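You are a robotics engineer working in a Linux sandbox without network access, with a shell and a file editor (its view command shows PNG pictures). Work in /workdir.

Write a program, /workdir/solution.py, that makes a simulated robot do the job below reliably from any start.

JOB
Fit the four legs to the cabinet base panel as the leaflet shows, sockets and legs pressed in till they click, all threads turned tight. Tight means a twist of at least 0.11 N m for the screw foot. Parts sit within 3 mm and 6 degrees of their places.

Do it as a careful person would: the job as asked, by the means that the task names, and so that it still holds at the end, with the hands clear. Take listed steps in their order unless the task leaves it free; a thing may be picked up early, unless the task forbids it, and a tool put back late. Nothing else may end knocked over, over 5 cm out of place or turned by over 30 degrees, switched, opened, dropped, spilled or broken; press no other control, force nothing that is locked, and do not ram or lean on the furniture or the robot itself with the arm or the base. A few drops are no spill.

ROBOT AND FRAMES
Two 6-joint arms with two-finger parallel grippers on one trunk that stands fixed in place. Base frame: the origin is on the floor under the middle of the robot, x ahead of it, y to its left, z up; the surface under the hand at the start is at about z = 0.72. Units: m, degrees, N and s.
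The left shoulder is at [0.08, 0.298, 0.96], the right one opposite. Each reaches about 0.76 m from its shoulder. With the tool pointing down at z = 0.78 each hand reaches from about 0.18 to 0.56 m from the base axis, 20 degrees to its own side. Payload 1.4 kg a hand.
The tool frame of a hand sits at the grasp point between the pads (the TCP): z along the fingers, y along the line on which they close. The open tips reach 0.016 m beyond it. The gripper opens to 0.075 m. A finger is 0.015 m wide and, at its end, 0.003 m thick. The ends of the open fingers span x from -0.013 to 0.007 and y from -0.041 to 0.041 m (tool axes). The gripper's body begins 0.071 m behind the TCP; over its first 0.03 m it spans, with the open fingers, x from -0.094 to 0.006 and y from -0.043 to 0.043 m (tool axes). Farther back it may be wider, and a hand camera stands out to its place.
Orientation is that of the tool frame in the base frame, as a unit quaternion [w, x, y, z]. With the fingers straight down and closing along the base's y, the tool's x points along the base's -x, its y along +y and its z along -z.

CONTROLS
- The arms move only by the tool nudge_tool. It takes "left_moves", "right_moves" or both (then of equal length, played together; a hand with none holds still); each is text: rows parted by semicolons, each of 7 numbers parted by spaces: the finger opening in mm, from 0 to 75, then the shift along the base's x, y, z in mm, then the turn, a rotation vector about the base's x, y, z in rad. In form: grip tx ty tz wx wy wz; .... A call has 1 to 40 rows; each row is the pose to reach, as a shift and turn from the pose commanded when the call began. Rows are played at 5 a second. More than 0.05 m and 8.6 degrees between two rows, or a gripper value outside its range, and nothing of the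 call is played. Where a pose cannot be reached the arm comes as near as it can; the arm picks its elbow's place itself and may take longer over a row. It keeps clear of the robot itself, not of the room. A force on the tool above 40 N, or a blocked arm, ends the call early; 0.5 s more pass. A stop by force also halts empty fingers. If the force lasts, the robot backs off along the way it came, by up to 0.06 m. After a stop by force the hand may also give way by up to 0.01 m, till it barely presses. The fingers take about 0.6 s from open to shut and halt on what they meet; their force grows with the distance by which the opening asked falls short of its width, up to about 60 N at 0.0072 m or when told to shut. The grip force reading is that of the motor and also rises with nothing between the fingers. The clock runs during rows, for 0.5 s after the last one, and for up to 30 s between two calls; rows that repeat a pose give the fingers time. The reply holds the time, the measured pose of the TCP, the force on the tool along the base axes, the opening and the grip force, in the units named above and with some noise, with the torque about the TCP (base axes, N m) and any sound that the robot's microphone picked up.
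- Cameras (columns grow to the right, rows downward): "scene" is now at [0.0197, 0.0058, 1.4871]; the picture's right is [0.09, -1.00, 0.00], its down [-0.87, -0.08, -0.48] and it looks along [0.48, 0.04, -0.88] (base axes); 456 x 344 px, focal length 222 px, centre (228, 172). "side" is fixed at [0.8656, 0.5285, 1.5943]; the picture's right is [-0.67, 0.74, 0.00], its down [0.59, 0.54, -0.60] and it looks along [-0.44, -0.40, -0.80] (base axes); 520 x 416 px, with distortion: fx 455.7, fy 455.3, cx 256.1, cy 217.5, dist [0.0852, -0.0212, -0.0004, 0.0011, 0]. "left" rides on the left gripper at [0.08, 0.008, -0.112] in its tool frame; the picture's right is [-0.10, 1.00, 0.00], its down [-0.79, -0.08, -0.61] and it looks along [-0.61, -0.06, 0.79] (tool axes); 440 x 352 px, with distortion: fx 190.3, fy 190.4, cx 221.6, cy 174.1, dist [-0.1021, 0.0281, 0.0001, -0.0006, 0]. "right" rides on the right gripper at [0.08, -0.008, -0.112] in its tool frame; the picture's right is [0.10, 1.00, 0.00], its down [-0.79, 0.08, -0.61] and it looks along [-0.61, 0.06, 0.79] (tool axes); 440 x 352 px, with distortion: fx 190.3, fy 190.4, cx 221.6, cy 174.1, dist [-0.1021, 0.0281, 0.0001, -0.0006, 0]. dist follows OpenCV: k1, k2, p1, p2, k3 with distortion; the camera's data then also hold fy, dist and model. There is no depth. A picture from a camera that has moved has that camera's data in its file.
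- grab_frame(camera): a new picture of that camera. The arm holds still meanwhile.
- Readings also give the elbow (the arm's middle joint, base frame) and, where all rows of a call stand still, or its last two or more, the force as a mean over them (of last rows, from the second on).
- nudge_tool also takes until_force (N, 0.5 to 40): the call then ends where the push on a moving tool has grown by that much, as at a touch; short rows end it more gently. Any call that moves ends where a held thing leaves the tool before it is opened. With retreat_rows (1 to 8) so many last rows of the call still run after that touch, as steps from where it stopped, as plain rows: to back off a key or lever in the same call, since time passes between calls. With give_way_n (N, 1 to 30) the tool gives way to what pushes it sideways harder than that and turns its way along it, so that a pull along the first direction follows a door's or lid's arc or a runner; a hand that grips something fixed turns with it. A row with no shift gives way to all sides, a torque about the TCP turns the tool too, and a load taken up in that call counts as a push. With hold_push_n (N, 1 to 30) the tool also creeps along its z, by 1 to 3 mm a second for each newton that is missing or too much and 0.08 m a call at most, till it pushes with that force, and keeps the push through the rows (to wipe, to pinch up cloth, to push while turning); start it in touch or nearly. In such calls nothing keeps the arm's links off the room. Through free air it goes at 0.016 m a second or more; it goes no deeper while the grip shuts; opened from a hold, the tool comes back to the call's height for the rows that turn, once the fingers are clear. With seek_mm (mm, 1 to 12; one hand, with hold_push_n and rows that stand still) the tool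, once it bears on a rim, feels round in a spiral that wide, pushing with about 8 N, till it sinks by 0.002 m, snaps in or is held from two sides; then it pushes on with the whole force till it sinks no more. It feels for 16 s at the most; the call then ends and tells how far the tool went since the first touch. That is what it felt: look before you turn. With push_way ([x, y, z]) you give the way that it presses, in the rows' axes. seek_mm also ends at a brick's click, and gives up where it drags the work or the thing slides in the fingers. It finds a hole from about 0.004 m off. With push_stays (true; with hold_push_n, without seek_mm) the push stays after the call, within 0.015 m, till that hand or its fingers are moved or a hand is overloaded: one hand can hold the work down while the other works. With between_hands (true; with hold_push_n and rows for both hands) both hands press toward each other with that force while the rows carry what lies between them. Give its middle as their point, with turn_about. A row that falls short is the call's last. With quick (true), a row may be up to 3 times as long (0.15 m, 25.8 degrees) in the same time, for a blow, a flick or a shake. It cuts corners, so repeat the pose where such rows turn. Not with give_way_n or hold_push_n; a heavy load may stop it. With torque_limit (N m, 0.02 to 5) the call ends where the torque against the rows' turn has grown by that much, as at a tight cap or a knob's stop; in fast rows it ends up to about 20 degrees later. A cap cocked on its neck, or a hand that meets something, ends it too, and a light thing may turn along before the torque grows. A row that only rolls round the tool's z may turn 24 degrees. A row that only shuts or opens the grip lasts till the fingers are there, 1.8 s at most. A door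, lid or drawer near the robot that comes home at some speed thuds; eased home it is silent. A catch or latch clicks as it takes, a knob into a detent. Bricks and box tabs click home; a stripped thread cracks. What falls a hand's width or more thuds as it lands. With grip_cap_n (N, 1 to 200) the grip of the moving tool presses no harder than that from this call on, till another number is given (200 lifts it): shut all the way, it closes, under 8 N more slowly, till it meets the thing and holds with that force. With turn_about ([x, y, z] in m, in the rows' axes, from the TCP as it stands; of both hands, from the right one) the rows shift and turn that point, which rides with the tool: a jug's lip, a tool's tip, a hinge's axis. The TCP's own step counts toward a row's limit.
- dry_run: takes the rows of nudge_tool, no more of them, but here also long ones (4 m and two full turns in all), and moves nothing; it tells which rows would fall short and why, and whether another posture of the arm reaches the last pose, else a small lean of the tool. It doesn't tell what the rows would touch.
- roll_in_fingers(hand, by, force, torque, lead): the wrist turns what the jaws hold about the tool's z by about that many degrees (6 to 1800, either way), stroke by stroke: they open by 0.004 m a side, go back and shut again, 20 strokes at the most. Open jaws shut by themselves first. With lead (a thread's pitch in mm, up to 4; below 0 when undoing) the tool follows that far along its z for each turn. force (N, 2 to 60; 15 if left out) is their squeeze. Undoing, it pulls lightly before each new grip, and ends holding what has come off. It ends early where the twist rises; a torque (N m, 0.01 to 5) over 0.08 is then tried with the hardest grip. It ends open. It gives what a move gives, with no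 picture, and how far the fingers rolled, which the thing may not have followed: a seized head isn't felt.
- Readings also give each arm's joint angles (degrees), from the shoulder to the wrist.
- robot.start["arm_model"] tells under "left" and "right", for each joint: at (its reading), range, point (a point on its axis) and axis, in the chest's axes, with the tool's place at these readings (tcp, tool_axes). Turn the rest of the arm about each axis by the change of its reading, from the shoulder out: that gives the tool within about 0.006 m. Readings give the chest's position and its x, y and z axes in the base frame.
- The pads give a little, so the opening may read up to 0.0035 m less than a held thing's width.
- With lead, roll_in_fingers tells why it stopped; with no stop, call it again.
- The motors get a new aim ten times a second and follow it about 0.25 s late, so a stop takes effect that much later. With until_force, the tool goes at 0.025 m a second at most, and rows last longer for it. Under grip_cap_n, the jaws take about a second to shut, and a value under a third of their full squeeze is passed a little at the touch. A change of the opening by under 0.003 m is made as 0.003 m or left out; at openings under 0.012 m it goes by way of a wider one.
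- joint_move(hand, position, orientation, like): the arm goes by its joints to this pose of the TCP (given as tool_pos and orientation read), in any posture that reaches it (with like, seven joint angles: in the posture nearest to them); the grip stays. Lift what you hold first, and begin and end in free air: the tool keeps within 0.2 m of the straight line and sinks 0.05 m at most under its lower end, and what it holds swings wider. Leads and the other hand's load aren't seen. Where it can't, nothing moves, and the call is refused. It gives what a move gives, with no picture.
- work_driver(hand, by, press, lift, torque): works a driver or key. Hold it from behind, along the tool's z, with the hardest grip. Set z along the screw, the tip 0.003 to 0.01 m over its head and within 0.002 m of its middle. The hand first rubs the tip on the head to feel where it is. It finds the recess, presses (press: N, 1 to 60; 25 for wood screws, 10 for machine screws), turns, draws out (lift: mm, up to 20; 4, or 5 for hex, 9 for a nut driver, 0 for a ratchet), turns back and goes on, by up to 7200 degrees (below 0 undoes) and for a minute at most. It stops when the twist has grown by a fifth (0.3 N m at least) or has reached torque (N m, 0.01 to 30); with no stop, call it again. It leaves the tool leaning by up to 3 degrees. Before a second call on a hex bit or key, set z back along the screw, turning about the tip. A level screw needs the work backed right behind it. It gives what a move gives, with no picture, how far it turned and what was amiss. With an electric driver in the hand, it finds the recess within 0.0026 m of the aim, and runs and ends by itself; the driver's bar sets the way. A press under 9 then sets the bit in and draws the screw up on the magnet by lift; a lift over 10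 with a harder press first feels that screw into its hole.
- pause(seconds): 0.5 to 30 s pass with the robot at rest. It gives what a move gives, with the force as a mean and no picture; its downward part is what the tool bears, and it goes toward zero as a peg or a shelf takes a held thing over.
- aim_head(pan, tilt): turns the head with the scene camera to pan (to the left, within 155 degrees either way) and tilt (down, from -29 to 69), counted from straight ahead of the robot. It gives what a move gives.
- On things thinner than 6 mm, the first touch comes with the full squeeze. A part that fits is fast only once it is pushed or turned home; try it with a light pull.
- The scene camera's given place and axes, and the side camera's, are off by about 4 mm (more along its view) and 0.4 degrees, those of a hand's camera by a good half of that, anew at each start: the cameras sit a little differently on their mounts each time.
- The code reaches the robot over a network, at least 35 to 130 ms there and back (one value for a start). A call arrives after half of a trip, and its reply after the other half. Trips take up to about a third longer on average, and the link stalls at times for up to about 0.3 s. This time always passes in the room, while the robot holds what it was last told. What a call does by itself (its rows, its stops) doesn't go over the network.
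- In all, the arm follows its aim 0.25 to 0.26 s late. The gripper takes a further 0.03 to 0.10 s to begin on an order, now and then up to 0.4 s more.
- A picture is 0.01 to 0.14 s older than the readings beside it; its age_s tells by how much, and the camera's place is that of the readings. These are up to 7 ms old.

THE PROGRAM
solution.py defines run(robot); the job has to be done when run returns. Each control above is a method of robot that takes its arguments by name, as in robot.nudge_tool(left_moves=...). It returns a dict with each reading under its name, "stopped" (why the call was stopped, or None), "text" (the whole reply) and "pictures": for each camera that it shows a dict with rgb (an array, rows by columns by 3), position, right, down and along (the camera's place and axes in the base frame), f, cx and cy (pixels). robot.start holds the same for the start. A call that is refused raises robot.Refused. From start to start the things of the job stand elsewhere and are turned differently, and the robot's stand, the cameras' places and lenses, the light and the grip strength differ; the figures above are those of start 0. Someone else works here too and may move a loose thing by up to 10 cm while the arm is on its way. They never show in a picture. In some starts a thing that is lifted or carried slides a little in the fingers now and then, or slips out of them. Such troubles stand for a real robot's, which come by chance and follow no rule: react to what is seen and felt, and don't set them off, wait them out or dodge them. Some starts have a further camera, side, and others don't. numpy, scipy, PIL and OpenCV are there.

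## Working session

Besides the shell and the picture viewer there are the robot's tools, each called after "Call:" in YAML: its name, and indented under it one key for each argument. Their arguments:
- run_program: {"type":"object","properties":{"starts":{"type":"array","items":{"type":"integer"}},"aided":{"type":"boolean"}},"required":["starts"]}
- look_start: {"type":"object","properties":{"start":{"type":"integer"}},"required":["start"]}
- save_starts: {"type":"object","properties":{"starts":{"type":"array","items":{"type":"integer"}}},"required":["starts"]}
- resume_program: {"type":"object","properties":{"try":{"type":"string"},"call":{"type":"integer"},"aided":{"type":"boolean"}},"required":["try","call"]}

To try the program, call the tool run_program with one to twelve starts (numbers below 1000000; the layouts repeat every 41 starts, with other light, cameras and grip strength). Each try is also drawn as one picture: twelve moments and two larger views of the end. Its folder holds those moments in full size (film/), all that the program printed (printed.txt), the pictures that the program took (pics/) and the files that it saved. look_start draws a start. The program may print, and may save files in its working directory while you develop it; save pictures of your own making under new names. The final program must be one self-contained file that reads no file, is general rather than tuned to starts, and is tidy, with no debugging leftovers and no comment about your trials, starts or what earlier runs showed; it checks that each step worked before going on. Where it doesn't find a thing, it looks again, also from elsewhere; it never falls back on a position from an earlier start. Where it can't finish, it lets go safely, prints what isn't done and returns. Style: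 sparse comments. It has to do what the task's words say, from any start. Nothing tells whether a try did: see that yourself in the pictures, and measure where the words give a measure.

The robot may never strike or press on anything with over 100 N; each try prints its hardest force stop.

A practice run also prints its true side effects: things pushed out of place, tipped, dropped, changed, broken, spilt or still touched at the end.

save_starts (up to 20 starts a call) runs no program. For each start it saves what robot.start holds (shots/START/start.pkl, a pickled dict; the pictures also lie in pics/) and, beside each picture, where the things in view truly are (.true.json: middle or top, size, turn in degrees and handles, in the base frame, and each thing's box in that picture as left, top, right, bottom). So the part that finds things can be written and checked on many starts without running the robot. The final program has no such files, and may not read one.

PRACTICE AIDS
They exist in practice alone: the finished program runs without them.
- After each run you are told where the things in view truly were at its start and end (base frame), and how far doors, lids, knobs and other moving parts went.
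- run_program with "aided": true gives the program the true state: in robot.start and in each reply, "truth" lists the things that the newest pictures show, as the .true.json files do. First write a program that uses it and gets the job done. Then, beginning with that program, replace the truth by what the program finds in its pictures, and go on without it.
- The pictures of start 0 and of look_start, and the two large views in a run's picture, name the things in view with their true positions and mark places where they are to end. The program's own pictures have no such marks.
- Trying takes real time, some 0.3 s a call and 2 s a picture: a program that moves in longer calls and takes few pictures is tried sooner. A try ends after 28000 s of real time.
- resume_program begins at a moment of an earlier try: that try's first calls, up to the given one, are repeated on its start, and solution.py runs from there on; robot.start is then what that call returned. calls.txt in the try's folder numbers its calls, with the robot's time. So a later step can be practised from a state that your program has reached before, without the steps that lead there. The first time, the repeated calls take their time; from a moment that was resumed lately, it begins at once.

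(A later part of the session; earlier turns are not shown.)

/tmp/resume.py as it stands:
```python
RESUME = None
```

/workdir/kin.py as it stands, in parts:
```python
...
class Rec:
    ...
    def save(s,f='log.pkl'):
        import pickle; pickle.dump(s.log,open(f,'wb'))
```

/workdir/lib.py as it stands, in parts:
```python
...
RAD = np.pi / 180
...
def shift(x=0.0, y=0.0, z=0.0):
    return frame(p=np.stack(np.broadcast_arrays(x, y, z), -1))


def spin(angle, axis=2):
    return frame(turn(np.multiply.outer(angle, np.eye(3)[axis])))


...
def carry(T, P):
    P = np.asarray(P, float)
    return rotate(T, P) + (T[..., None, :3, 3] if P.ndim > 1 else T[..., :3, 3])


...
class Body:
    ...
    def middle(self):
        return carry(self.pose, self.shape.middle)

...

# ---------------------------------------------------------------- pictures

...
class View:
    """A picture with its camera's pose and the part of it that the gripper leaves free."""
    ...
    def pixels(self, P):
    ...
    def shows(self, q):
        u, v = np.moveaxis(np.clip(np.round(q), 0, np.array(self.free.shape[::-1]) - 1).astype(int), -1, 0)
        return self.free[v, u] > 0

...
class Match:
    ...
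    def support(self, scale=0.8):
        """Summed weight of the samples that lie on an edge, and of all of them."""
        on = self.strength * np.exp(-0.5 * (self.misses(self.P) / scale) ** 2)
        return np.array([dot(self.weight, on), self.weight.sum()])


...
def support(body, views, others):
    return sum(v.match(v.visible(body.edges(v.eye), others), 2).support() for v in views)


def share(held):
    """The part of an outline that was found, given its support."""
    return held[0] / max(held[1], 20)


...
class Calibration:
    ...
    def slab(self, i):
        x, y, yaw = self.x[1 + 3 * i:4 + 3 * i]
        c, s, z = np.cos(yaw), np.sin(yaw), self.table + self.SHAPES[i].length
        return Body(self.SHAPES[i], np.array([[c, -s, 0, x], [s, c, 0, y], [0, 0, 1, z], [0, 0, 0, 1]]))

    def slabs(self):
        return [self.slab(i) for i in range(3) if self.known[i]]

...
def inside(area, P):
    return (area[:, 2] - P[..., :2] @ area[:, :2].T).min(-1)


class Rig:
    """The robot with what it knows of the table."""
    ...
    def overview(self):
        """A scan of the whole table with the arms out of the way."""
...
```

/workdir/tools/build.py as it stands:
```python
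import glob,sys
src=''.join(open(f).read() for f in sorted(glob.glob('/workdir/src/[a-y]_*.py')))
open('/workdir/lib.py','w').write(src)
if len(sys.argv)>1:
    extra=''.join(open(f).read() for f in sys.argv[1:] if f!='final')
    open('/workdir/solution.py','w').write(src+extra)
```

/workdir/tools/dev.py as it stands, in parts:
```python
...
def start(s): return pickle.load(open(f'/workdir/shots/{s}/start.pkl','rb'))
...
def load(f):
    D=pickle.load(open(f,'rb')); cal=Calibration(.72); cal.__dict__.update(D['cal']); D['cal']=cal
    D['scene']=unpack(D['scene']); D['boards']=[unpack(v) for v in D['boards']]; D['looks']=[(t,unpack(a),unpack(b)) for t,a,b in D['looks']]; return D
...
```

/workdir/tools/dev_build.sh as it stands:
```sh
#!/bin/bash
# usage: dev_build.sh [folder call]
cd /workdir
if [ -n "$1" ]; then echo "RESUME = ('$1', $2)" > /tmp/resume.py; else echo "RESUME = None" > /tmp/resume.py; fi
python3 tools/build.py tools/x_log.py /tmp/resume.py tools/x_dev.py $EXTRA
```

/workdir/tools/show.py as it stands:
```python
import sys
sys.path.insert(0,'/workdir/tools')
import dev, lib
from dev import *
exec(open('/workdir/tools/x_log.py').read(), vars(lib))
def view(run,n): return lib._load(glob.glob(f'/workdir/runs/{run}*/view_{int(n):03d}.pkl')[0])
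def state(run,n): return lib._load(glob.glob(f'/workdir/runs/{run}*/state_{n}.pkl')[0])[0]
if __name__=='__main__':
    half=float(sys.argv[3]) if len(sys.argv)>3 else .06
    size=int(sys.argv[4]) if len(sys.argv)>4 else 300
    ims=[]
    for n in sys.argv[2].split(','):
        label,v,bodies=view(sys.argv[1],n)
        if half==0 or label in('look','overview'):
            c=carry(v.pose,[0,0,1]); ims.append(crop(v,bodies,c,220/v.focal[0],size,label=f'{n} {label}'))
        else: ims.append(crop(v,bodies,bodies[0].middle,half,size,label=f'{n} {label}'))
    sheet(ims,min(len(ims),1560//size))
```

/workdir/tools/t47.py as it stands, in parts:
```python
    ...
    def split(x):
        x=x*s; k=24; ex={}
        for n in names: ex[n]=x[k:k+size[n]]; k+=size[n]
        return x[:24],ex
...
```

```bash
cd /workdir/tools; cat > t91.py <<'E'
from show import *
import pickle, json
from multiprocessing import Pool
class R:
    def __init__(s,st): s.start=st
    def grab_frame(s,camera): return s.start
    def aim_head(s,**k): return s.start
def stats(pic,P):
    v=View(pic); g=v.grey
    hp=g-cv2.medianBlur(g.astype(np.uint8),3); lap=cv2.Laplacian(g,cv2.CV_32F)
    noise=np.median(np.abs(g-cv2.GaussianBlur(g,(0,0),1.5)))
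    def grad(s): 
        b=cv2.GaussianBlur(g,(0,0),s); return np.hypot(*np.gradient(b))
    a,b=grad(.7),grad(2.5); top=b>np.percentile(b,97)
    sharp=np.percentile(a[top],85)/np.percentile(b[top],85)
    q=v.pixels(P); q=np.round(q[v.shows(q)]).astype(int)
    t=v.tones[q[:,1],q[:,0]] if len(q) else np.full((1,2),np.nan)
    return [np.percentile(t[:,0],70),np.median(t[:,1]/(t[:,0]+20)),noise,sharp,np.mean(v.rgb.min(2)>248),g.mean()]
def f(n):
    st=pickle.load(open(f'/workdir/shots/{n}/start.pkl','rb')); T=[]
    for p in glob.glob(f'/workdir/shots/{n}/pics/*.true.json'):
        j=json.load(open(p)); T+=j if isinstance(j,list) else j.get('things',[])
    panel=[t for t in T if 'panel' in t['name']][0]
    P=carry(shift(*panel['centre'])@spin(panel['yaw']*RAD),np.stack(np.meshgrid(np.linspace(-.16,.16,12),np.linspace(-.09,.09,8),.009),-1).reshape(-1,3))
    rig=Rig(R(st))
    for a in rig.arms: a.parked=True
    try:
        s=rig.overview(); sh=[share(s.view.support.get(i,(0,0))) for i in range(3)]
        err=np.linalg.norm((rig.calibration.slab(0).middle-panel['centre'])[:2])*1000
        w=inside(rig.area,np.array([[.45,y] for y in np.arange(-.9,.9,.01)]))>0; ys=np.arange(-.9,.9,.01)[w]
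        tb=np.median(s.view.rgb[s.region&s.bare&(s.from_slabs<.1)],0)
        mid=np.mean([b.middle[1] for b in rig.calibration.slabs()[1:]])
        ex=[*sh,err,ys.min()-mid,ys.max()-mid,*tb]
    except Exception as e: print(n,repr(e)); ex=[np.nan]*9
    m=[np.linalg.norm((a.mount-a.given_mount)[:3,3])*1000 for a in rig.arms]
    return [n]+sum([stats(st['pictures'][c],P) for c in('scene','left','right')],[])+ex+m
if __name__=='__main__':
    N=[n for n in range(410,532) if n%41!=40]
    X=np.array(Pool(2).map(f,N)); np.save('/tmp/starts.npy',X)
    names=[f'{c} {k}' for c in('scene','left','right') for k in('white','cast','noise','sharp','sat','mean')]+'sh0 sh1 sh2 err ymin ymax R G B mountL mountR'.split()
    for k,name in enumerate(names,1):
        o=[i for i in np.argsort(X[:,k]) if np.isfinite(X[i,k])]
        print(f'{name:12s} med {np.nanmedian(X[:,k]):6.2f} low',' '.join(f'{X[i,0]:.0f}:{X[i,k]:.2f}' for i in o[:4]),' high',' '.join(f'{X[i,0]:.0f}:{X[i,k]:.2f}' for i in o[::-1][:4]))
E
time python3 t91.py 2>&1 | grep -v Warn
```

```text
scene white  med 220.17 low 454:127.00 414:141.50 500:174.67 425:176.67  high 521:255.00 495:254.67 410:254.67 517:254.50
scene cast   med   0.09 low 445:-0.07 487:-0.02 431:-0.02 495:0.00  high 492:0.24 415:0.23 513:0.22 479:0.20
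scene noise  med   2.18 low 414:1.15 467:1.29 500:1.30 413:1.34  high 495:3.12 440:3.05 430:3.00 456:2.92
scene sharp  med   2.71 low 502:2.35 513:2.40 453:2.40 496:2.41  high 529:3.01 442:3.01 490:2.99 432:2.97
scene sat    med   0.00 low 413:0.00 414:0.00 420:0.00 421:0.00  high 511:0.05 495:0.04 521:0.04 444:0.04
scene mean   med 101.02 low 454:59.25 414:64.42 420:78.06 425:79.09  high 521:134.31 444:132.50 495:128.73 517:128.15
left white   med 215.25 low 471:161.00 500:168.50 494:169.33 434:171.50  high 521:255.00 526:254.33 417:253.67 474:251.33
left cast    med   0.10 low 420:-0.05 449:-0.03 525:-0.03 503:-0.03  high 502:0.29 484:0.25 415:0.22 469:0.21
left noise   med   1.19 low 525:0.72 436:0.73 502:0.73 459:0.76  high 430:2.20 424:2.13 480:2.07 521:2.06
left sharp   med   2.16 low 413:1.81 488:1.83 462:1.85 442:1.86  high 416:2.55 496:2.54 498:2.52 482:2.48
left sat     med   0.00 low 415:0.00 414:0.00 420:0.00 418:0.00  high 521:0.05 526:0.04 417:0.04 473:0.03
left mean    med 114.09 low 471:81.54 494:87.19 435:90.87 434:92.47  high 521:153.51 417:152.76 526:149.07 480:140.73
right white  med 212.70 low 481:160.83 487:166.33 454:176.00 488:177.83  high 472:255.00 517:254.93 465:254.83 499:254.67
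right cast   med   0.10 low 411:-0.11 466:-0.06 421:-0.02 494:-0.01  high 502:0.23 425:0.21 412:0.21 514:0.20
right noise  med   1.14 low 495:0.72 459:0.72 452:0.73 430:0.73  high 497:2.19 464:2.13 472:2.12 476:2.09
right sharp  med   2.18 low 419:1.79 486:1.83 455:1.85 475:1.85  high 451:2.66 472:2.63 492:2.59 412:2.56
right sat    med   0.00 low 411:0.00 413:0.00 415:0.00 414:0.00  high 472:0.06 465:0.04 499:0.03 517:0.03
right mean   med 104.32 low 481:80.36 487:83.07 441:83.44 447:89.07  high 472:145.54 465:141.92 517:135.57 463:134.64
sh0          med   0.92 low 510:0.60 462:0.61 482:0.61 446:0.68  high 527:0.99 417:0.99 478:0.98 437:0.98
sh1          med   0.81 low 424:0.33 490:0.36 516:0.38 512:0.39  high 461:0.94 484:0.94 419:0.94 453:0.93
sh2          med   0.75 low 410:0.30 455:0.34 517:0.37 421:0.39  high 485:0.93 467:0.93 526:0.93 490:0.91
err          med   6.51 low 432:0.54 433:0.94 452:1.10 497:1.18  high 462:51.04 465:45.74 514:40.46 459:35.64
ymin         med  -0.68 low 490:-0.99 430:-0.97 424:-0.96 423:-0.90  high 411:-0.30 508:-0.35 517:-0.35 410:-0.54
ymax         med   0.66 low 424:0.24 490:0.24 516:0.36 430:0.45  high 411:1.38 508:1.16 517:1.07 526:1.00
R            med 147.00 low 454:81.00 414:89.00 425:109.00 420:113.00  high 444:194.00 495:192.00 521:189.00 451:188.00
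G            med 145.00 low 454:86.00 414:90.00 425:109.00 500:115.00  high 495:198.00 521:189.00 410:186.00 444:185.00
B            med 138.00 low 414:81.00 454:82.00 425:96.00 500:108.00  high 521:190.00 495:184.00 410:177.00 444:174.00
mountL       med   3.26 low 488:0.20 498:0.75 522:0.83 518:0.86  high 495:8.77 489:8.34 419:8.11 493:7.79
mountR       med   3.06 low 528:0.90 466:1.08 519:1.20 470:1.23  high 441:9.12 526:7.84 524:7.47 456:7.18
real	4m24.024s
user	7m12.178s
sys	1m24.347s
```

```bash
cd /workdir; cp -r src bak/src_1730; tools/dev_build.sh
```

```text
(no output)
```

Call:
run_program:
  starts: [454,414,521,495,502,411,472,465,462,471,419,526]
  aided: true

```text
start 454: the program ran to its end; ended at 1775 s after 1134 calls; force stops 0; side effects: none; picture: runs/041_start454/film.png
truly, at the start (base frame, m): cabinet base panel middle [0.489, -0.052, 0.729], turned -89.0 degrees; leg socket middle [0.34, 0.268, 0.738], turned -86.0 degrees; leg socket middle [0.491, 0.245, 0.756], turned -5.0 degrees; leg socket middle [0.512, -0.242, 0.752], turned 152.0 degrees; leg socket middle [0.435, -0.157, 0.757], turned -12.0 degrees; cabinet leg middle [0.427, 0.428, 0.767], turned -5.0 degrees; cabinet leg middle [0.507, 0.421, 0.767], turned -5.0 degrees; cabinet leg middle [0.508, -0.485, 0.767], turned -179.0 degrees; cabinet leg middle [0.281, -0.477, 0.736], turned 79.0 degrees; screw foot middle [0.419, 0.34, 0.744], turned -5.0 degrees; screw foot middle [0.564, 0.315, 0.737], turned -102.0 degrees; screw foot middle [0.507, -0.397, 0.744], turned -179.0 degrees; screw foot middle [0.427, -0.398, 0.744], turned -179.0 degrees; brown parts board middle [0.467, -0.398, 0.733], turned -180.0 degrees; pine parts board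 middle [0.459, 0.337, 0.733], turned -5.0 degrees; blue plug middle [0.33, 0.738, 0.738], turned 180.0 degrees
truly, at the end (base frame, m): cabinet base panel middle [0.489, -0.053, 0.729], turned -90.0 degrees; leg socket middle [0.551, 0.077, 0.747], turned 91.0 degrees; leg socket middle [0.427, 0.077, 0.747], turned 90.0 degrees; leg socket middle [0.552, -0.183, 0.747], turned 90.0 degrees; leg socket middle [0.428, -0.183, 0.747], turned -90.0 degrees; cabinet leg middle [0.427, 0.077, 0.786], turned 100.0 degrees; cabinet leg middle [0.551, 0.077, 0.786], turned -59.0 degrees; cabinet leg middle [0.552, -0.183, 0.786], turned -129.0 degrees; cabinet leg middle [0.428, -0.183, 0.786], turned 136.0 degrees; screw foot middle [0.427, 0.077, 0.825], turned 101.0 degrees; screw foot middle [0.551, 0.077, 0.825], turned 170.0 degrees; screw foot middle [0.552, -0.183, 0.825], turned -97.0 degrees; screw foot middle [0.428, -0.183, 0.825], turned 100.0 degrees; blue plug middle [0.33, 0.738, 0.738], turned 180.0 degrees
All sockets and legs have clicked and all feet are tight.

start 414: the program ran to its end; ended at 1525 s after 994 calls; force stops 0; side effects: none; picture: runs/041_start414/film.png
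truly, at the start (base frame, m): cabinet base panel middle [0.49, -0.05, 0.729], turned -90.0 degrees; leg socket middle [0.367, 0.152, 0.742], turned 97.0 degrees; leg socket middle [0.543, 0.171, 0.756], turned 65.0 degrees; leg socket middle [0.534, -0.293, 0.756], turned -177.0 degrees; leg socket middle [0.339, -0.15, 0.739], turned -146.0 degrees; cabinet leg middle [0.425, 0.383, 0.767], turned 0.0 degrees; cabinet leg middle [0.505, 0.383, 0.767], turned 0.0 degrees; cabinet leg middle [0.543, -0.469, 0.767], turned -177.0 degrees; cabinet leg middle [0.463, -0.473, 0.767], turned -177.0 degrees; screw foot middle [0.425, 0.295, 0.744], turned 0.0 degrees; screw foot middle [0.505, 0.295, 0.744], turned 0.0 degrees; screw foot middle [0.538, -0.381, 0.744], turned -177.0 degrees; screw foot middle [0.459, -0.385, 0.744], turned -177.0 degrees; pine parts board middle [0.465, 0.295, 0.733], turned 0.0 degrees; brown parts board middle [0.499, -0.383, 0.733], turned -177.0 degrees; cabinet leaflet middle [0.746, -0.067, 0.853], turned -93.0 degrees
truly, at the end (base frame, m): cabinet base panel middle [0.49, -0.05, 0.729], turned -90.0 degrees; leg socket middle [0.428, 0.08, 0.747], turned 91.0 degrees; leg socket middle [0.552, 0.08, 0.747], turned -90.0 degrees; leg socket middle [0.551, -0.18, 0.747], turned -90.0 degrees; leg socket middle [0.427, -0.18, 0.747], turned -89.0 degrees; cabinet leg middle [0.428, 0.08, 0.786], turned 90.0 degrees; cabinet leg middle [0.552, 0.08, 0.786], turned -41.0 degrees; cabinet leg middle [0.551, -0.18, 0.786], turned -150.0 degrees; cabinet leg middle [0.427, -0.18, 0.786], turned -150.0 degrees; screw foot middle [0.428, 0.08, 0.825], turned 131.0 degrees; screw foot middle [0.552, 0.08, 0.825], turned 59.0 degrees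; screw foot middle [0.551, -0.18, 0.825], turned 161.0 degrees; screw foot middle [0.427, -0.18, 0.825], turned -101.0 degrees; blue plug middle [0.33, 0.738, 0.738], turned 180.0 degrees
All sockets and legs have clicked and all feet are tight.

start 521: the program ran to its end; ended at 1867 s after 1191 calls; force stops 0; side effects: none; picture: runs/041_start521/film.png
truly, at the start (base frame, m): cabinet base panel middle [0.54, -0.1, 0.729], turned -90.0 degrees; leg socket middle [0.425, 0.103, 0.743], turned -31.0 degrees; leg socket middle [0.555, 0.157, 0.756], turned 0.0 degrees; leg socket middle [0.555, -0.357, 0.756], turned -180.0 degrees; leg socket middle [0.455, -0.284, 0.746], turned 83.0 degrees; cabinet leg middle [0.475, 0.333, 0.767], turned 0.0 degrees; cabinet leg middle [0.555, 0.333, 0.767], turned 0.0 degrees; cabinet leg middle [0.468, -0.639, 0.736], turned 0.0 degrees; cabinet leg middle [0.475, -0.533, 0.767], turned -180.0 degrees; screw foot middle [0.475, 0.245, 0.744], turned 0.0 degrees; screw foot middle [0.555, 0.245, 0.744], turned 0.0 degrees; screw foot middle [0.378, -0.556, 0.737], turned -98.0 degrees; screw foot middle [0.475, -0.445, 0.744], turned -180.0 degrees; brown parts board middle [0.515, -0.445, 0.733], turned -180.0 degrees; blue plug middle [0.23, 0.688, 0.738], turned -180.0 degrees; blue plug middle [0.38, 0.688, 0.738], turned 180.0 degrees
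truly, at the end (base frame, m): cabinet base panel middle [0.54, -0.101, 0.729], turned -91.0 degrees; leg socket middle [0.604, 0.029, 0.747], turned 89.0 degrees; leg socket middle [0.48, 0.03, 0.747], turned -91.0 degrees; leg socket middle [0.601, -0.231, 0.747], turned -91.0 degrees; leg socket middle [0.477, -0.23, 0.747], turned -90.0 degrees; cabinet leg middle [0.48, 0.03, 0.786], turned -121.0 degrees; cabinet leg middle [0.604, 0.029, 0.786], turned -51.0 degrees; cabinet leg middle [0.601, -0.231, 0.786], turned 135.0 degrees; cabinet leg middle [0.477, -0.23, 0.786], turned 89.0 degrees; screw foot middle [0.48, 0.03, 0.825], turned 180.0 degrees; screw foot middle [0.604, 0.029, 0.825], turned 19.0 degrees; screw foot middle [0.601, -0.231, 0.825], turned -69.0 degrees; screw foot middle [0.477, -0.23, 0.825], turned -1.0 degrees; blue plug middle [0.23, 0.688, 0.738], turned -180.0 degrees; blue plug middle [0.38, 0.688, 0.738], turned 180.0 degrees
All sockets and legs have clicked and all feet are tight.

start 495: the program ran to its end; ended at 1730 s after 1093 calls; force stops 0; side effects: none; picture: runs/041_start495/film.png
truly, at the start (base frame, m): cabinet base panel middle [0.489, -0.052, 0.729], turned -89.0 degrees; leg socket middle [0.34, 0.268, 0.738], turned -86.0 degrees; leg socket middle [0.491, 0.245, 0.756], turned -5.0 degrees; leg socket middle [0.512, -0.242, 0.752], turned 152.0 degrees; leg socket middle [0.435, -0.157, 0.757], turned -12.0 degrees; cabinet leg middle [0.427, 0.428, 0.767], turned -5.0 degrees; cabinet leg middle [0.507, 0.421, 0.767], turned -5.0 degrees; cabinet leg middle [0.508, -0.485, 0.767], turned -179.0 degrees; cabinet leg middle [0.281, -0.477, 0.736], turned 79.0 degrees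; screw foot middle [0.419, 0.34, 0.744], turned -5.0 degrees; screw foot middle [0.564, 0.315, 0.737], turned -102.0 degrees; screw foot middle [0.507, -0.397, 0.744], turned -179.0 degrees; screw foot middle [0.427, -0.398, 0.744], turned -179.0 degrees; brown parts board middle [0.467, -0.398, 0.733], turned -180.0 degrees; pine parts board middle [0.459, 0.337, 0.733], turned -5.0 degrees; cabinet leaflet middle [0.746, -0.016, 0.853], turned -97.0 degrees
truly, at the end (base frame, m): cabinet base panel middle [0.492, -0.051, 0.729], turned -89.0 degrees; leg socket middle [0.551, 0.081, 0.747], turned 91.0 degrees; leg socket middle [0.427, 0.078, 0.747], turned 91.0 degrees; leg socket middle [0.557, -0.179, 0.747], turned 92.0 degrees; leg socket middle [0.433, -0.182, 0.747], turned -89.0 degrees; cabinet leg middle [0.427, 0.078, 0.786], turned 121.0 degrees; cabinet leg middle [0.551, 0.081, 0.786], turned -59.0 degrees; cabinet leg middle [0.557, -0.179, 0.786], turned -149.0 degrees; cabinet leg middle [0.433, -0.182, 0.786], turned -115.0 degrees; screw foot middle [0.427, 0.078, 0.825], turned -78.0 degrees; screw foot middle [0.551, 0.081, 0.825], turned -178.0 degrees; screw foot middle [0.557, -0.179, 0.825], turned 52.0 degrees; screw foot middle [0.433, -0.182, 0.825], turned -128.0 degrees
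All sockets and legs have clicked and all feet are tight.

start 502: the program ran to its end; ended at 1901 s after 1207 calls; force stops 0; side effects: none; picture: runs/041_start502/film.png
truly, at the start (base frame, m): cabinet base panel middle [0.54, -0.05, 0.729], turned -90.0 degrees; leg socket middle [0.41, 0.154, 0.738], turned -91.0 degrees; leg socket middle [0.601, 0.15, 0.746], turned 85.0 degrees; leg socket middle [0.537, -0.308, 0.756], turned -178.0 degrees; leg socket middle [0.458, -0.202, 0.757], turned 140.0 degrees; cabinet leg middle [0.283, 0.276, 0.736], turned 90.0 degrees; cabinet leg middle [0.555, 0.383, 0.767], turned 0.0 degrees; cabinet leg middle [0.542, -0.484, 0.767], turned -178.0 degrees; cabinet leg middle [0.462, -0.486, 0.767], turned -178.0 degrees; screw foot middle [0.475, 0.295, 0.744], turned 0.0 degrees; screw foot middle [0.625, 0.294, 0.737], turned -100.0 degrees; screw foot middle [0.539, -0.396, 0.744], turned -178.0 degrees; screw foot middle [0.459, -0.398, 0.744], turned -178.0 degrees; pine parts board middle [0.515, 0.295, 0.733], turned 0.0 degrees; brown parts board middle [0.499, -0.397, 0.733], turned -178.0 degrees
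truly, at the end (base frame, m): cabinet base panel middle [0.548, -0.052, 0.729], turned -91.0 degrees; leg socket middle [0.613, 0.076, 0.747], turned 89.0 degrees; leg socket middle [0.489, 0.079, 0.747], turned 88.0 degrees; leg socket middle [0.606, -0.184, 0.747], turned -91.0 degrees; leg socket middle [0.482, -0.18, 0.747], turned -91.0 degrees; cabinet leg middle [0.613, 0.076, 0.786], turned 124.0 degrees; cabinet leg middle [0.489, 0.079, 0.786], turned -81.0 degrees; cabinet leg middle [0.606, -0.184, 0.786], turned -111.0 degrees; cabinet leg middle [0.482, -0.18, 0.786], turned 169.0 degrees; screw foot middle [0.489, 0.079, 0.825], turned -11.0 degrees; screw foot middle [0.613, 0.076, 0.825], turned -122.0 degrees; screw foot middle [0.606, -0.184, 0.825], turned 169.0 degrees; screw foot middle [0.482, -0.18, 0.825], turned 149.0 degrees; blue plug middle [0.23, 0.738, 0.738], turned -180.0 degrees; blue plug middle [0.38, 0.738, 0.738], turned 180.0 degrees
All sockets and legs have clicked and all feet are tight.

start 411: the program ran to its end; ended at 1768 s after 1174 calls; force stops 0; side effects: none; picture: runs/041_start411/film.png
truly, at the start (base frame, m): cabinet base panel middle [0.54, 0.0, 0.729], turned -90.0 degrees; leg socket middle [0.38, 0.294, 0.739], turned -7.0 degrees; leg socket middle [0.598, 0.202, 0.753], turned -119.0 degrees; leg socket middle [0.586, -0.202, 0.746], turned 171.0 degrees; leg socket middle [0.45, -0.138, 0.757], turned -7.0 degrees; cabinet leg middle [0.475, 0.433, 0.767], turned 0.0 degrees; cabinet leg middle [0.555, 0.433, 0.767], turned 0.0 degrees; cabinet leg middle [0.555, -0.433, 0.767], turned 180.0 degrees; cabinet leg middle [0.475, -0.433, 0.767], turned 180.0 degrees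; screw foot middle [0.475, 0.345, 0.744], turned 0.0 degrees; screw foot middle [0.555, 0.345, 0.744], turned 0.0 degrees; screw foot middle [0.555, -0.345, 0.744], turned 180.0 degrees; screw foot middle [0.475, -0.345, 0.744], turned 180.0 degrees; brown parts board middle [0.515, -0.345, 0.733], turned 180.0 degrees; pine parts board middle [0.515, 0.345, 0.733], turned 0.0 degrees
truly, at the end (base frame, m): cabinet base panel middle [0.54, 0.0, 0.729], turned -90.0 degrees; leg socket middle [0.478, 0.129, 0.747], turned 91.0 degrees; leg socket middle [0.602, 0.13, 0.747], turned -90.0 degrees; leg socket middle [0.603, -0.13, 0.747], turned 90.0 degrees; leg socket middle [0.479, -0.131, 0.747], turned 90.0 degrees; cabinet leg middle [0.478, 0.129, 0.786], turned 141.0 degrees; cabinet leg middle [0.602, 0.13, 0.786], turned -60.0 degrees; cabinet leg middle [0.603, -0.13, 0.786], turned -130.0 degrees; cabinet leg middle [0.479, -0.131, 0.786], turned -150.0 degrees; screw foot middle [0.478, 0.129, 0.825], turned 81.0 degrees; screw foot middle [0.602, 0.13, 0.825], turned -88.0 degrees; screw foot middle [0.603, -0.13, 0.825], turned 159.0 degrees; screw foot middle [0.479, -0.131, 0.825], turned 121.0 degrees; blue plug middle [0.23, 0.788, 0.738], turned -180.0 degrees
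All sockets and legs have clicked and all feet are tight.

start 472: the program ran to its end; ended at 1844 s after 1212 calls; force stops 0; side effects: none; picture: runs/041_start472/film.png
truly, at the start (base frame, m): cabinet base panel middle [0.49, -0.1, 0.729], turned -90.0 degrees; leg socket middle [0.36, 0.119, 0.741], turned 110.0 degrees; leg socket middle [0.505, 0.157, 0.756], turned 0.0 degrees; leg socket middle [0.532, -0.303, 0.753], turned 165.0 degrees; leg socket middle [0.376, -0.283, 0.746], turned 80.0 degrees; cabinet leg middle [0.425, 0.333, 0.767], turned 0.0 degrees; cabinet leg middle [0.505, 0.333, 0.767], turned 0.0 degrees; cabinet leg middle [0.505, -0.533, 0.767], turned 180.0 degrees; cabinet leg middle [0.425, -0.533, 0.767], turned -180.0 degrees; screw foot middle [0.425, 0.245, 0.744], turned 0.0 degrees; screw foot middle [0.505, 0.245, 0.744], turned 0.0 degrees; screw foot middle [0.505, -0.445, 0.744], turned 180.0 degrees; screw foot middle [0.425, -0.445, 0.744], turned 180.0 degrees; brown parts board middle [0.465, -0.445, 0.733], turned 180.0 degrees; pine parts board middle [0.465, 0.245, 0.733], turned 0.0 degrees
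truly, at the end (base frame, m): cabinet base panel middle [0.489, -0.101, 0.729], turned -91.0 degrees; leg socket middle [0.428, 0.03, 0.747], turned -90.0 degrees; leg socket middle [0.552, 0.028, 0.747], turned -91.0 degrees; leg socket middle [0.549, -0.232, 0.747], turned -91.0 degrees; leg socket middle [0.425, -0.23, 0.747], turned 90.0 degrees; cabinet leg middle [0.428, 0.03, 0.786], turned 90.0 degrees; cabinet leg middle [0.552, 0.028, 0.786], turned -41.0 degrees; cabinet leg middle [0.549, -0.232, 0.786], turned -151.0 degrees; cabinet leg middle [0.425, -0.23, 0.786], turned 89.0 degrees; screw foot middle [0.428, 0.03, 0.825], turned 130.0 degrees; screw foot middle [0.552, 0.028, 0.825], turned 10.0 degrees; screw foot middle [0.549, -0.232, 0.825], turned -140.0 degrees; screw foot middle [0.425, -0.23, 0.825], turned -141.0 degrees; blue lead middle [0.255, 0.793, 0.735]; brown parts board middle [0.464, -0.445, 0.733], turned 180.0 degrees
All sockets and legs have clicked and all feet are tight.

start 465: the program ran to its end; ended at 1838 s after 1211 calls; force stops 0; side effects: none; picture: runs/041_start465/film.png
truly, at the start (base frame, m): cabinet base panel middle [0.546, -0.107, 0.729], turned -92.0 degrees; leg socket middle [0.389, 0.143, 0.739], turned -165.0 degrees; leg socket middle [0.547, 0.163, 0.756], turned -4.0 degrees; leg socket middle [0.555, -0.357, 0.756], turned -180.0 degrees; leg socket middle [0.412, -0.206, 0.738], turned 84.0 degrees; cabinet leg middle [0.48, 0.345, 0.767], turned -4.0 degrees; cabinet leg middle [0.56, 0.339, 0.767], turned -4.0 degrees; cabinet leg middle [0.555, -0.533, 0.767], turned -180.0 degrees; cabinet leg middle [0.338, -0.59, 0.736], turned -31.0 degrees; screw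 foot middle [0.474, 0.257, 0.744], turned -4.0 degrees; screw foot middle [0.554, 0.251, 0.744], turned -4.0 degrees; screw foot middle [0.555, -0.445, 0.744], turned 180.0 degrees; screw foot middle [0.475, -0.445, 0.744], turned 180.0 degrees; blue plug middle [0.23, 0.688, 0.738], turned -180.0 degrees; brown parts board middle [0.515, -0.445, 0.733], turned -180.0 degrees; blue plug middle [0.38, 0.688, 0.738], turned 180.0 degrees
truly, at the end (base frame, m): cabinet base panel middle [0.549, -0.108, 0.729], turned -92.0 degrees; leg socket middle [0.49, 0.024, 0.747], turned -91.0 degrees; leg socket middle [0.614, 0.02, 0.747], turned -92.0 degrees; leg socket middle [0.607, -0.24, 0.747], turned -91.0 degrees; leg socket middle [0.483, -0.236, 0.747], turned 88.0 degrees; cabinet leg middle [0.49, 0.024, 0.786], turned -22.0 degrees; cabinet leg middle [0.614, 0.02, 0.786], turned -42.0 degrees; cabinet leg middle [0.607, -0.24, 0.786], turned -142.0 degrees; cabinet leg middle [0.483, -0.236, 0.786], turned 139.0 degrees; screw foot middle [0.49, 0.024, 0.825], turned 49.0 degrees; screw foot middle [0.614, 0.02, 0.825], turned 39.0 degrees; screw foot middle [0.607, -0.24, 0.825], turned 150.0 degrees; screw foot middle [0.483, -0.236, 0.825], turned 38.0 degrees; blue lead middle [0.305, 0.793, 0.735]
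All sockets and legs have clicked and all feet are tight.

start 462: the program ran to its end; ended at 1814 s after 1180 calls; force stops 0; side effects: none; picture: runs/041_start462/film.png
truly, at the start (base frame, m): cabinet base panel middle [0.53, -0.055, 0.729], turned -90.0 degrees; leg socket middle [0.397, 0.245, 0.739], turned -169.0 degrees; leg socket middle [0.555, 0.207, 0.756], turned 0.0 degrees; leg socket middle [0.543, -0.312, 0.756], turned 180.0 degrees; leg socket middle [0.448, -0.245, 0.743], turned 0.0 degrees; cabinet leg middle [0.475, 0.383, 0.767], turned 0.0 degrees; cabinet leg middle [0.555, 0.383, 0.767], turned 0.0 degrees; cabinet leg middle [0.542, -0.488, 0.767], turned 180.0 degrees; cabinet leg middle [0.462, -0.487, 0.767], turned 180.0 degrees; screw foot middle [0.475, 0.295, 0.744], turned 0.0 degrees; screw foot middle [0.555, 0.295, 0.744], turned 0.0 degrees; screw foot middle [0.61, -0.377, 0.737], turned 98.0 degrees; screw foot middle [0.462, -0.399, 0.744], turned 180.0 degrees; brown parts board middle [0.502, -0.399, 0.733], turned 180.0 degrees; pine parts board middle [0.515, 0.295, 0.733], turned 0.0 degrees
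truly, at the end (base frame, m): cabinet base panel middle [0.528, -0.055, 0.729], turned -91.0 degrees; leg socket middle [0.468, 0.076, 0.747], turned -91.0 degrees; leg socket middle [0.592, 0.074, 0.747], turned -91.0 degrees; leg socket middle [0.464, -0.184, 0.747], turned 89.0 degrees; leg socket middle [0.588, -0.186, 0.747], turned 89.0 degrees; cabinet leg middle [0.468, 0.076, 0.786], turned 129.0 degrees; cabinet leg middle [0.592, 0.074, 0.786], turned -21.0 degrees; cabinet leg middle [0.588, -0.186, 0.786], turned -151.0 degrees; cabinet leg middle [0.464, -0.184, 0.786], turned -141.0 degrees; screw foot middle [0.468, 0.076, 0.825], turned -61.0 degrees; screw foot middle [0.592, 0.074, 0.825], turned 13.0 degrees; screw foot middle [0.588, -0.186, 0.825], turned 149.0 degrees; screw foot middle [0.464, -0.184, 0.825], turned -81.0 degrees; blue plug middle [0.23, 0.738, 0.738], turned -180.0 degrees; blue plug middle [0.38, 0.738, 0.738], turned 180.0 degrees
Setback: the socket is not where it was seen
All sockets and legs have clicked and all feet are tight.

start 471: the program ran to its end; ended at 1782 s after 1122 calls; force stops 0; side effects: none; picture: runs/041_start471/film.png
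truly, at the start (base frame, m): cabinet base panel middle [0.473, -0.145, 0.729], turned 86.0 degrees; leg socket middle [0.348, 0.154, 0.739], turned 165.0 degrees; leg socket middle [0.505, 0.107, 0.756], turned 0.0 degrees; leg socket middle [0.531, -0.405, 0.756], turned -173.0 degrees; leg socket middle [0.424, -0.305, 0.757], turned 74.0 degrees; cabinet leg middle [0.425, 0.283, 0.767], turned 0.0 degrees; cabinet leg middle [0.593, 0.358, 0.736], turned -171.0 degrees; cabinet leg middle [0.552, -0.58, 0.767], turned -173.0 degrees; cabinet leg middle [0.473, -0.59, 0.767], turned -173.0 degrees; screw foot middle [0.425, 0.195, 0.744], turned 0.0 degrees; screw foot middle [0.571, 0.238, 0.737], turned -128.0 degrees; screw foot middle [0.542, -0.493, 0.744], turned -173.0 degrees; screw foot middle [0.462, -0.502, 0.744], turned -173.0 degrees; pine parts board middle [0.465, 0.195, 0.733], turned 0.0 degrees; brown parts board middle [0.502, -0.497, 0.733], turned -173.0 degrees
truly, at the end (base frame, m): cabinet base panel middle [0.475, -0.145, 0.729], turned 86.0 degrees; leg socket middle [0.547, -0.02, 0.747], turned -95.0 degrees; leg socket middle [0.423, -0.011, 0.747], turned -95.0 degrees; leg socket middle [0.527, -0.28, 0.747], turned 86.0 degrees; leg socket middle [0.403, -0.27, 0.747], turned 86.0 degrees; cabinet leg middle [0.423, -0.011, 0.786], turned -145.0 degrees; cabinet leg middle [0.547, -0.02, 0.786], turned -160.0 degrees; cabinet leg middle [0.527, -0.28, 0.786], turned 146.0 degrees; cabinet leg middle [0.403, -0.27, 0.786], turned 85.0 degrees; screw foot middle [0.423, -0.011, 0.825], turned -54.0 degrees; screw foot middle [0.547, -0.02, 0.825], turned 131.0 degrees; screw foot middle [0.527, -0.28, 0.825], turned -145.0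 degrees; screw foot middle [0.403, -0.27, 0.825], turned 85.0 degrees; blue plug middle [0.33, 0.638, 0.738], turned 180.0 degrees; blue lead middle [0.255, 0.743, 0.735]; green plug middle [0.37, 0.638, 0.738], turned -180.0 degrees
Setback: the fingers did not close on the socket as they should
All sockets and legs have clicked and all feet are tight.

start 419: the program ran to its end; ended at 1684 s after 1183 calls; force stops 0; side effects: none; picture: runs/041_start419/film.png
truly, at the start (base frame, m): cabinet base panel middle [0.547, -0.008, 0.729], turned -89.0 degrees; leg socket middle [0.408, 0.267, 0.738], turned -90.0 degrees; leg socket middle [0.62, 0.252, 0.738], turned 87.0 degrees; leg socket middle [0.555, -0.257, 0.756], turned -180.0 degrees; leg socket middle [0.467, -0.159, 0.757], turned -165.0 degrees; cabinet leg middle [0.474, 0.438, 0.767], turned 0.0 degrees; cabinet leg middle [0.554, 0.438, 0.767], turned 0.0 degrees; cabinet leg middle [0.555, -0.433, 0.767], turned -180.0 degrees; cabinet leg middle [0.475, -0.433, 0.767], turned -180.0 degrees; screw foot middle [0.473, 0.35, 0.744], turned 0.0 degrees; screw foot middle [0.553, 0.35, 0.744], turned 0.0 degrees; screw foot middle [0.555, -0.345, 0.744], turned -180.0 degrees; screw foot middle [0.475, -0.345, 0.744], turned -180.0 degrees; brown parts board middle [0.515, -0.345, 0.733], turned -180.0 degrees; pine parts board middle [0.513, 0.35, 0.733], turned 0.0 degrees; blue plug middle [0.23, 0.788, 0.738], turned -180.0 degrees
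truly, at the end (base frame, m): cabinet base panel middle [0.55, -0.009, 0.729], turned -89.0 degrees; leg socket middle [0.611, 0.122, 0.747], turned -89.0 degrees; leg socket middle [0.487, 0.12, 0.747], turned 91.0 degrees; leg socket middle [0.613, -0.138, 0.747], turned -89.0 degrees; leg socket middle [0.489, -0.14, 0.747], turned -89.0 degrees; cabinet leg middle [0.487, 0.12, 0.786], turned 21.0 degrees; cabinet leg middle [0.611, 0.122, 0.786], turned -39.0 degrees; cabinet leg middle [0.613, -0.138, 0.786], turned -160.0 degrees; cabinet leg middle [0.489, -0.14, 0.786], turned -150.0 degrees; screw foot middle [0.487, 0.12, 0.825], turned 1.0 degrees; screw foot middle [0.611, 0.122, 0.825], turned -17.0 degrees; screw foot middle [0.613, -0.138, 0.825], turned -150.0 degrees; screw foot middle [0.489, -0.14, 0.825], turned 51.0 degrees
All sockets and legs have clicked and all feet are tight.

start 526: the program ran to its end; ended at 1991 s after 1254 calls; force stops 0; side effects: none; picture: runs/041_start526/film.png
truly, at the start (base frame, m): cabinet base panel middle [0.482, -0.165, 0.729], turned -89.0 degrees; leg socket middle [0.354, 0.083, 0.742], turned 125.0 degrees; leg socket middle [0.505, 0.107, 0.756], turned 0.0 degrees; leg socket middle [0.475, -0.641, 0.743], turned 180.0 degrees; leg socket middle [0.419, -0.29, 0.757], turned 50.0 degrees; cabinet leg middle [0.425, 0.283, 0.767], turned 0.0 degrees; cabinet leg middle [0.505, 0.283, 0.767], turned 0.0 degrees; cabinet leg middle [0.505, -0.583, 0.767], turned 180.0 degrees; cabinet leg middle [0.549, -0.65, 0.736], turned 110.0 degrees; screw foot middle [0.425, 0.195, 0.744], turned 0.0 degrees; screw foot middle [0.505, 0.195, 0.744], turned 0.0 degrees; screw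 foot middle [0.505, -0.495, 0.744], turned -180.0 degrees; screw foot middle [0.425, -0.495, 0.744], turned -180.0 degrees; lighting board middle [0.485, 0.665, 0.767], turned 180.0 degrees; green plug middle [0.37, 0.638, 0.738], turned -180.0 degrees; blue plug middle [0.33, 0.638, 0.738], turned 180.0 degrees
truly, at the end (base frame, m): cabinet base panel middle [0.486, -0.164, 0.729], turned -89.0 degrees; leg socket middle [0.545, -0.032, 0.747], turned -89.0 degrees; leg socket middle [0.421, -0.035, 0.747], turned -89.0 degrees; leg socket middle [0.551, -0.292, 0.747], turned -88.0 degrees; leg socket middle [0.427, -0.295, 0.747], turned 92.0 degrees; cabinet leg middle [0.545, -0.032, 0.786], turned -119.0 degrees; cabinet leg middle [0.421, -0.035, 0.786], turned -59.0 degrees; cabinet leg middle [0.427, -0.295, 0.786], turned -139.0 degrees; cabinet leg middle [0.551, -0.292, 0.786], turned -21.0 degrees; screw foot middle [0.421, -0.035, 0.825], turned -79.0 degrees; screw foot middle [0.545, -0.032, 0.825], turned -99.0 degrees; screw foot middle [0.551, -0.292, 0.825], turned -168.0 degrees; screw foot middle [0.427, -0.295, 0.825], turned 141.0 degrees; blue plug middle [0.33, 0.638, 0.738], turned 180.0 degrees; blue lead middle [0.255, 0.743, 0.735]; brown parts board middle [0.465, -0.495, 0.733], turned 180.0 degrees
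Setback: the leg is not where it was seen
All sockets and legs have clicked and all feet are tight.
```

```bash
cd /workdir; ls; wc -l src/*.py; cat tools/brief.sh; ls runs | tail -15
```

```text
__pycache__
bak
kin.py
lib.py
pics
runs
shots
solution.py
src
start0
tools
v
  222 src/a_geom.py
  218 src/b_shapes.py
  246 src/c_view.py
  194 src/d_calib.py
  217 src/e_arm.py
   86 src/f_scan.py
  110 src/g_rig.py
  180 src/h_survey.py
  197 src/i_plan.py
  315 src/j_hands.py
   83 src/k_job.py
 2068 total
#!/bin/bash
# brief.sh run [max lines]
grep -E "inspect|PLAN|SETBACK|places|END|passed its limit|thud" /workdir/runs/$1/dev.txt | sed -E 's/ cpu [0-9.]+//; s/None None/-/; s/Setback//' | cut -c1-150 | head -${2:-70}
034_start280
034_start282
034_start300
041_start411
041_start414
041_start419
041_start454
041_start462
041_start465
041_start471
041_start472
041_start495
041_start502
041_start521
041_start526
```

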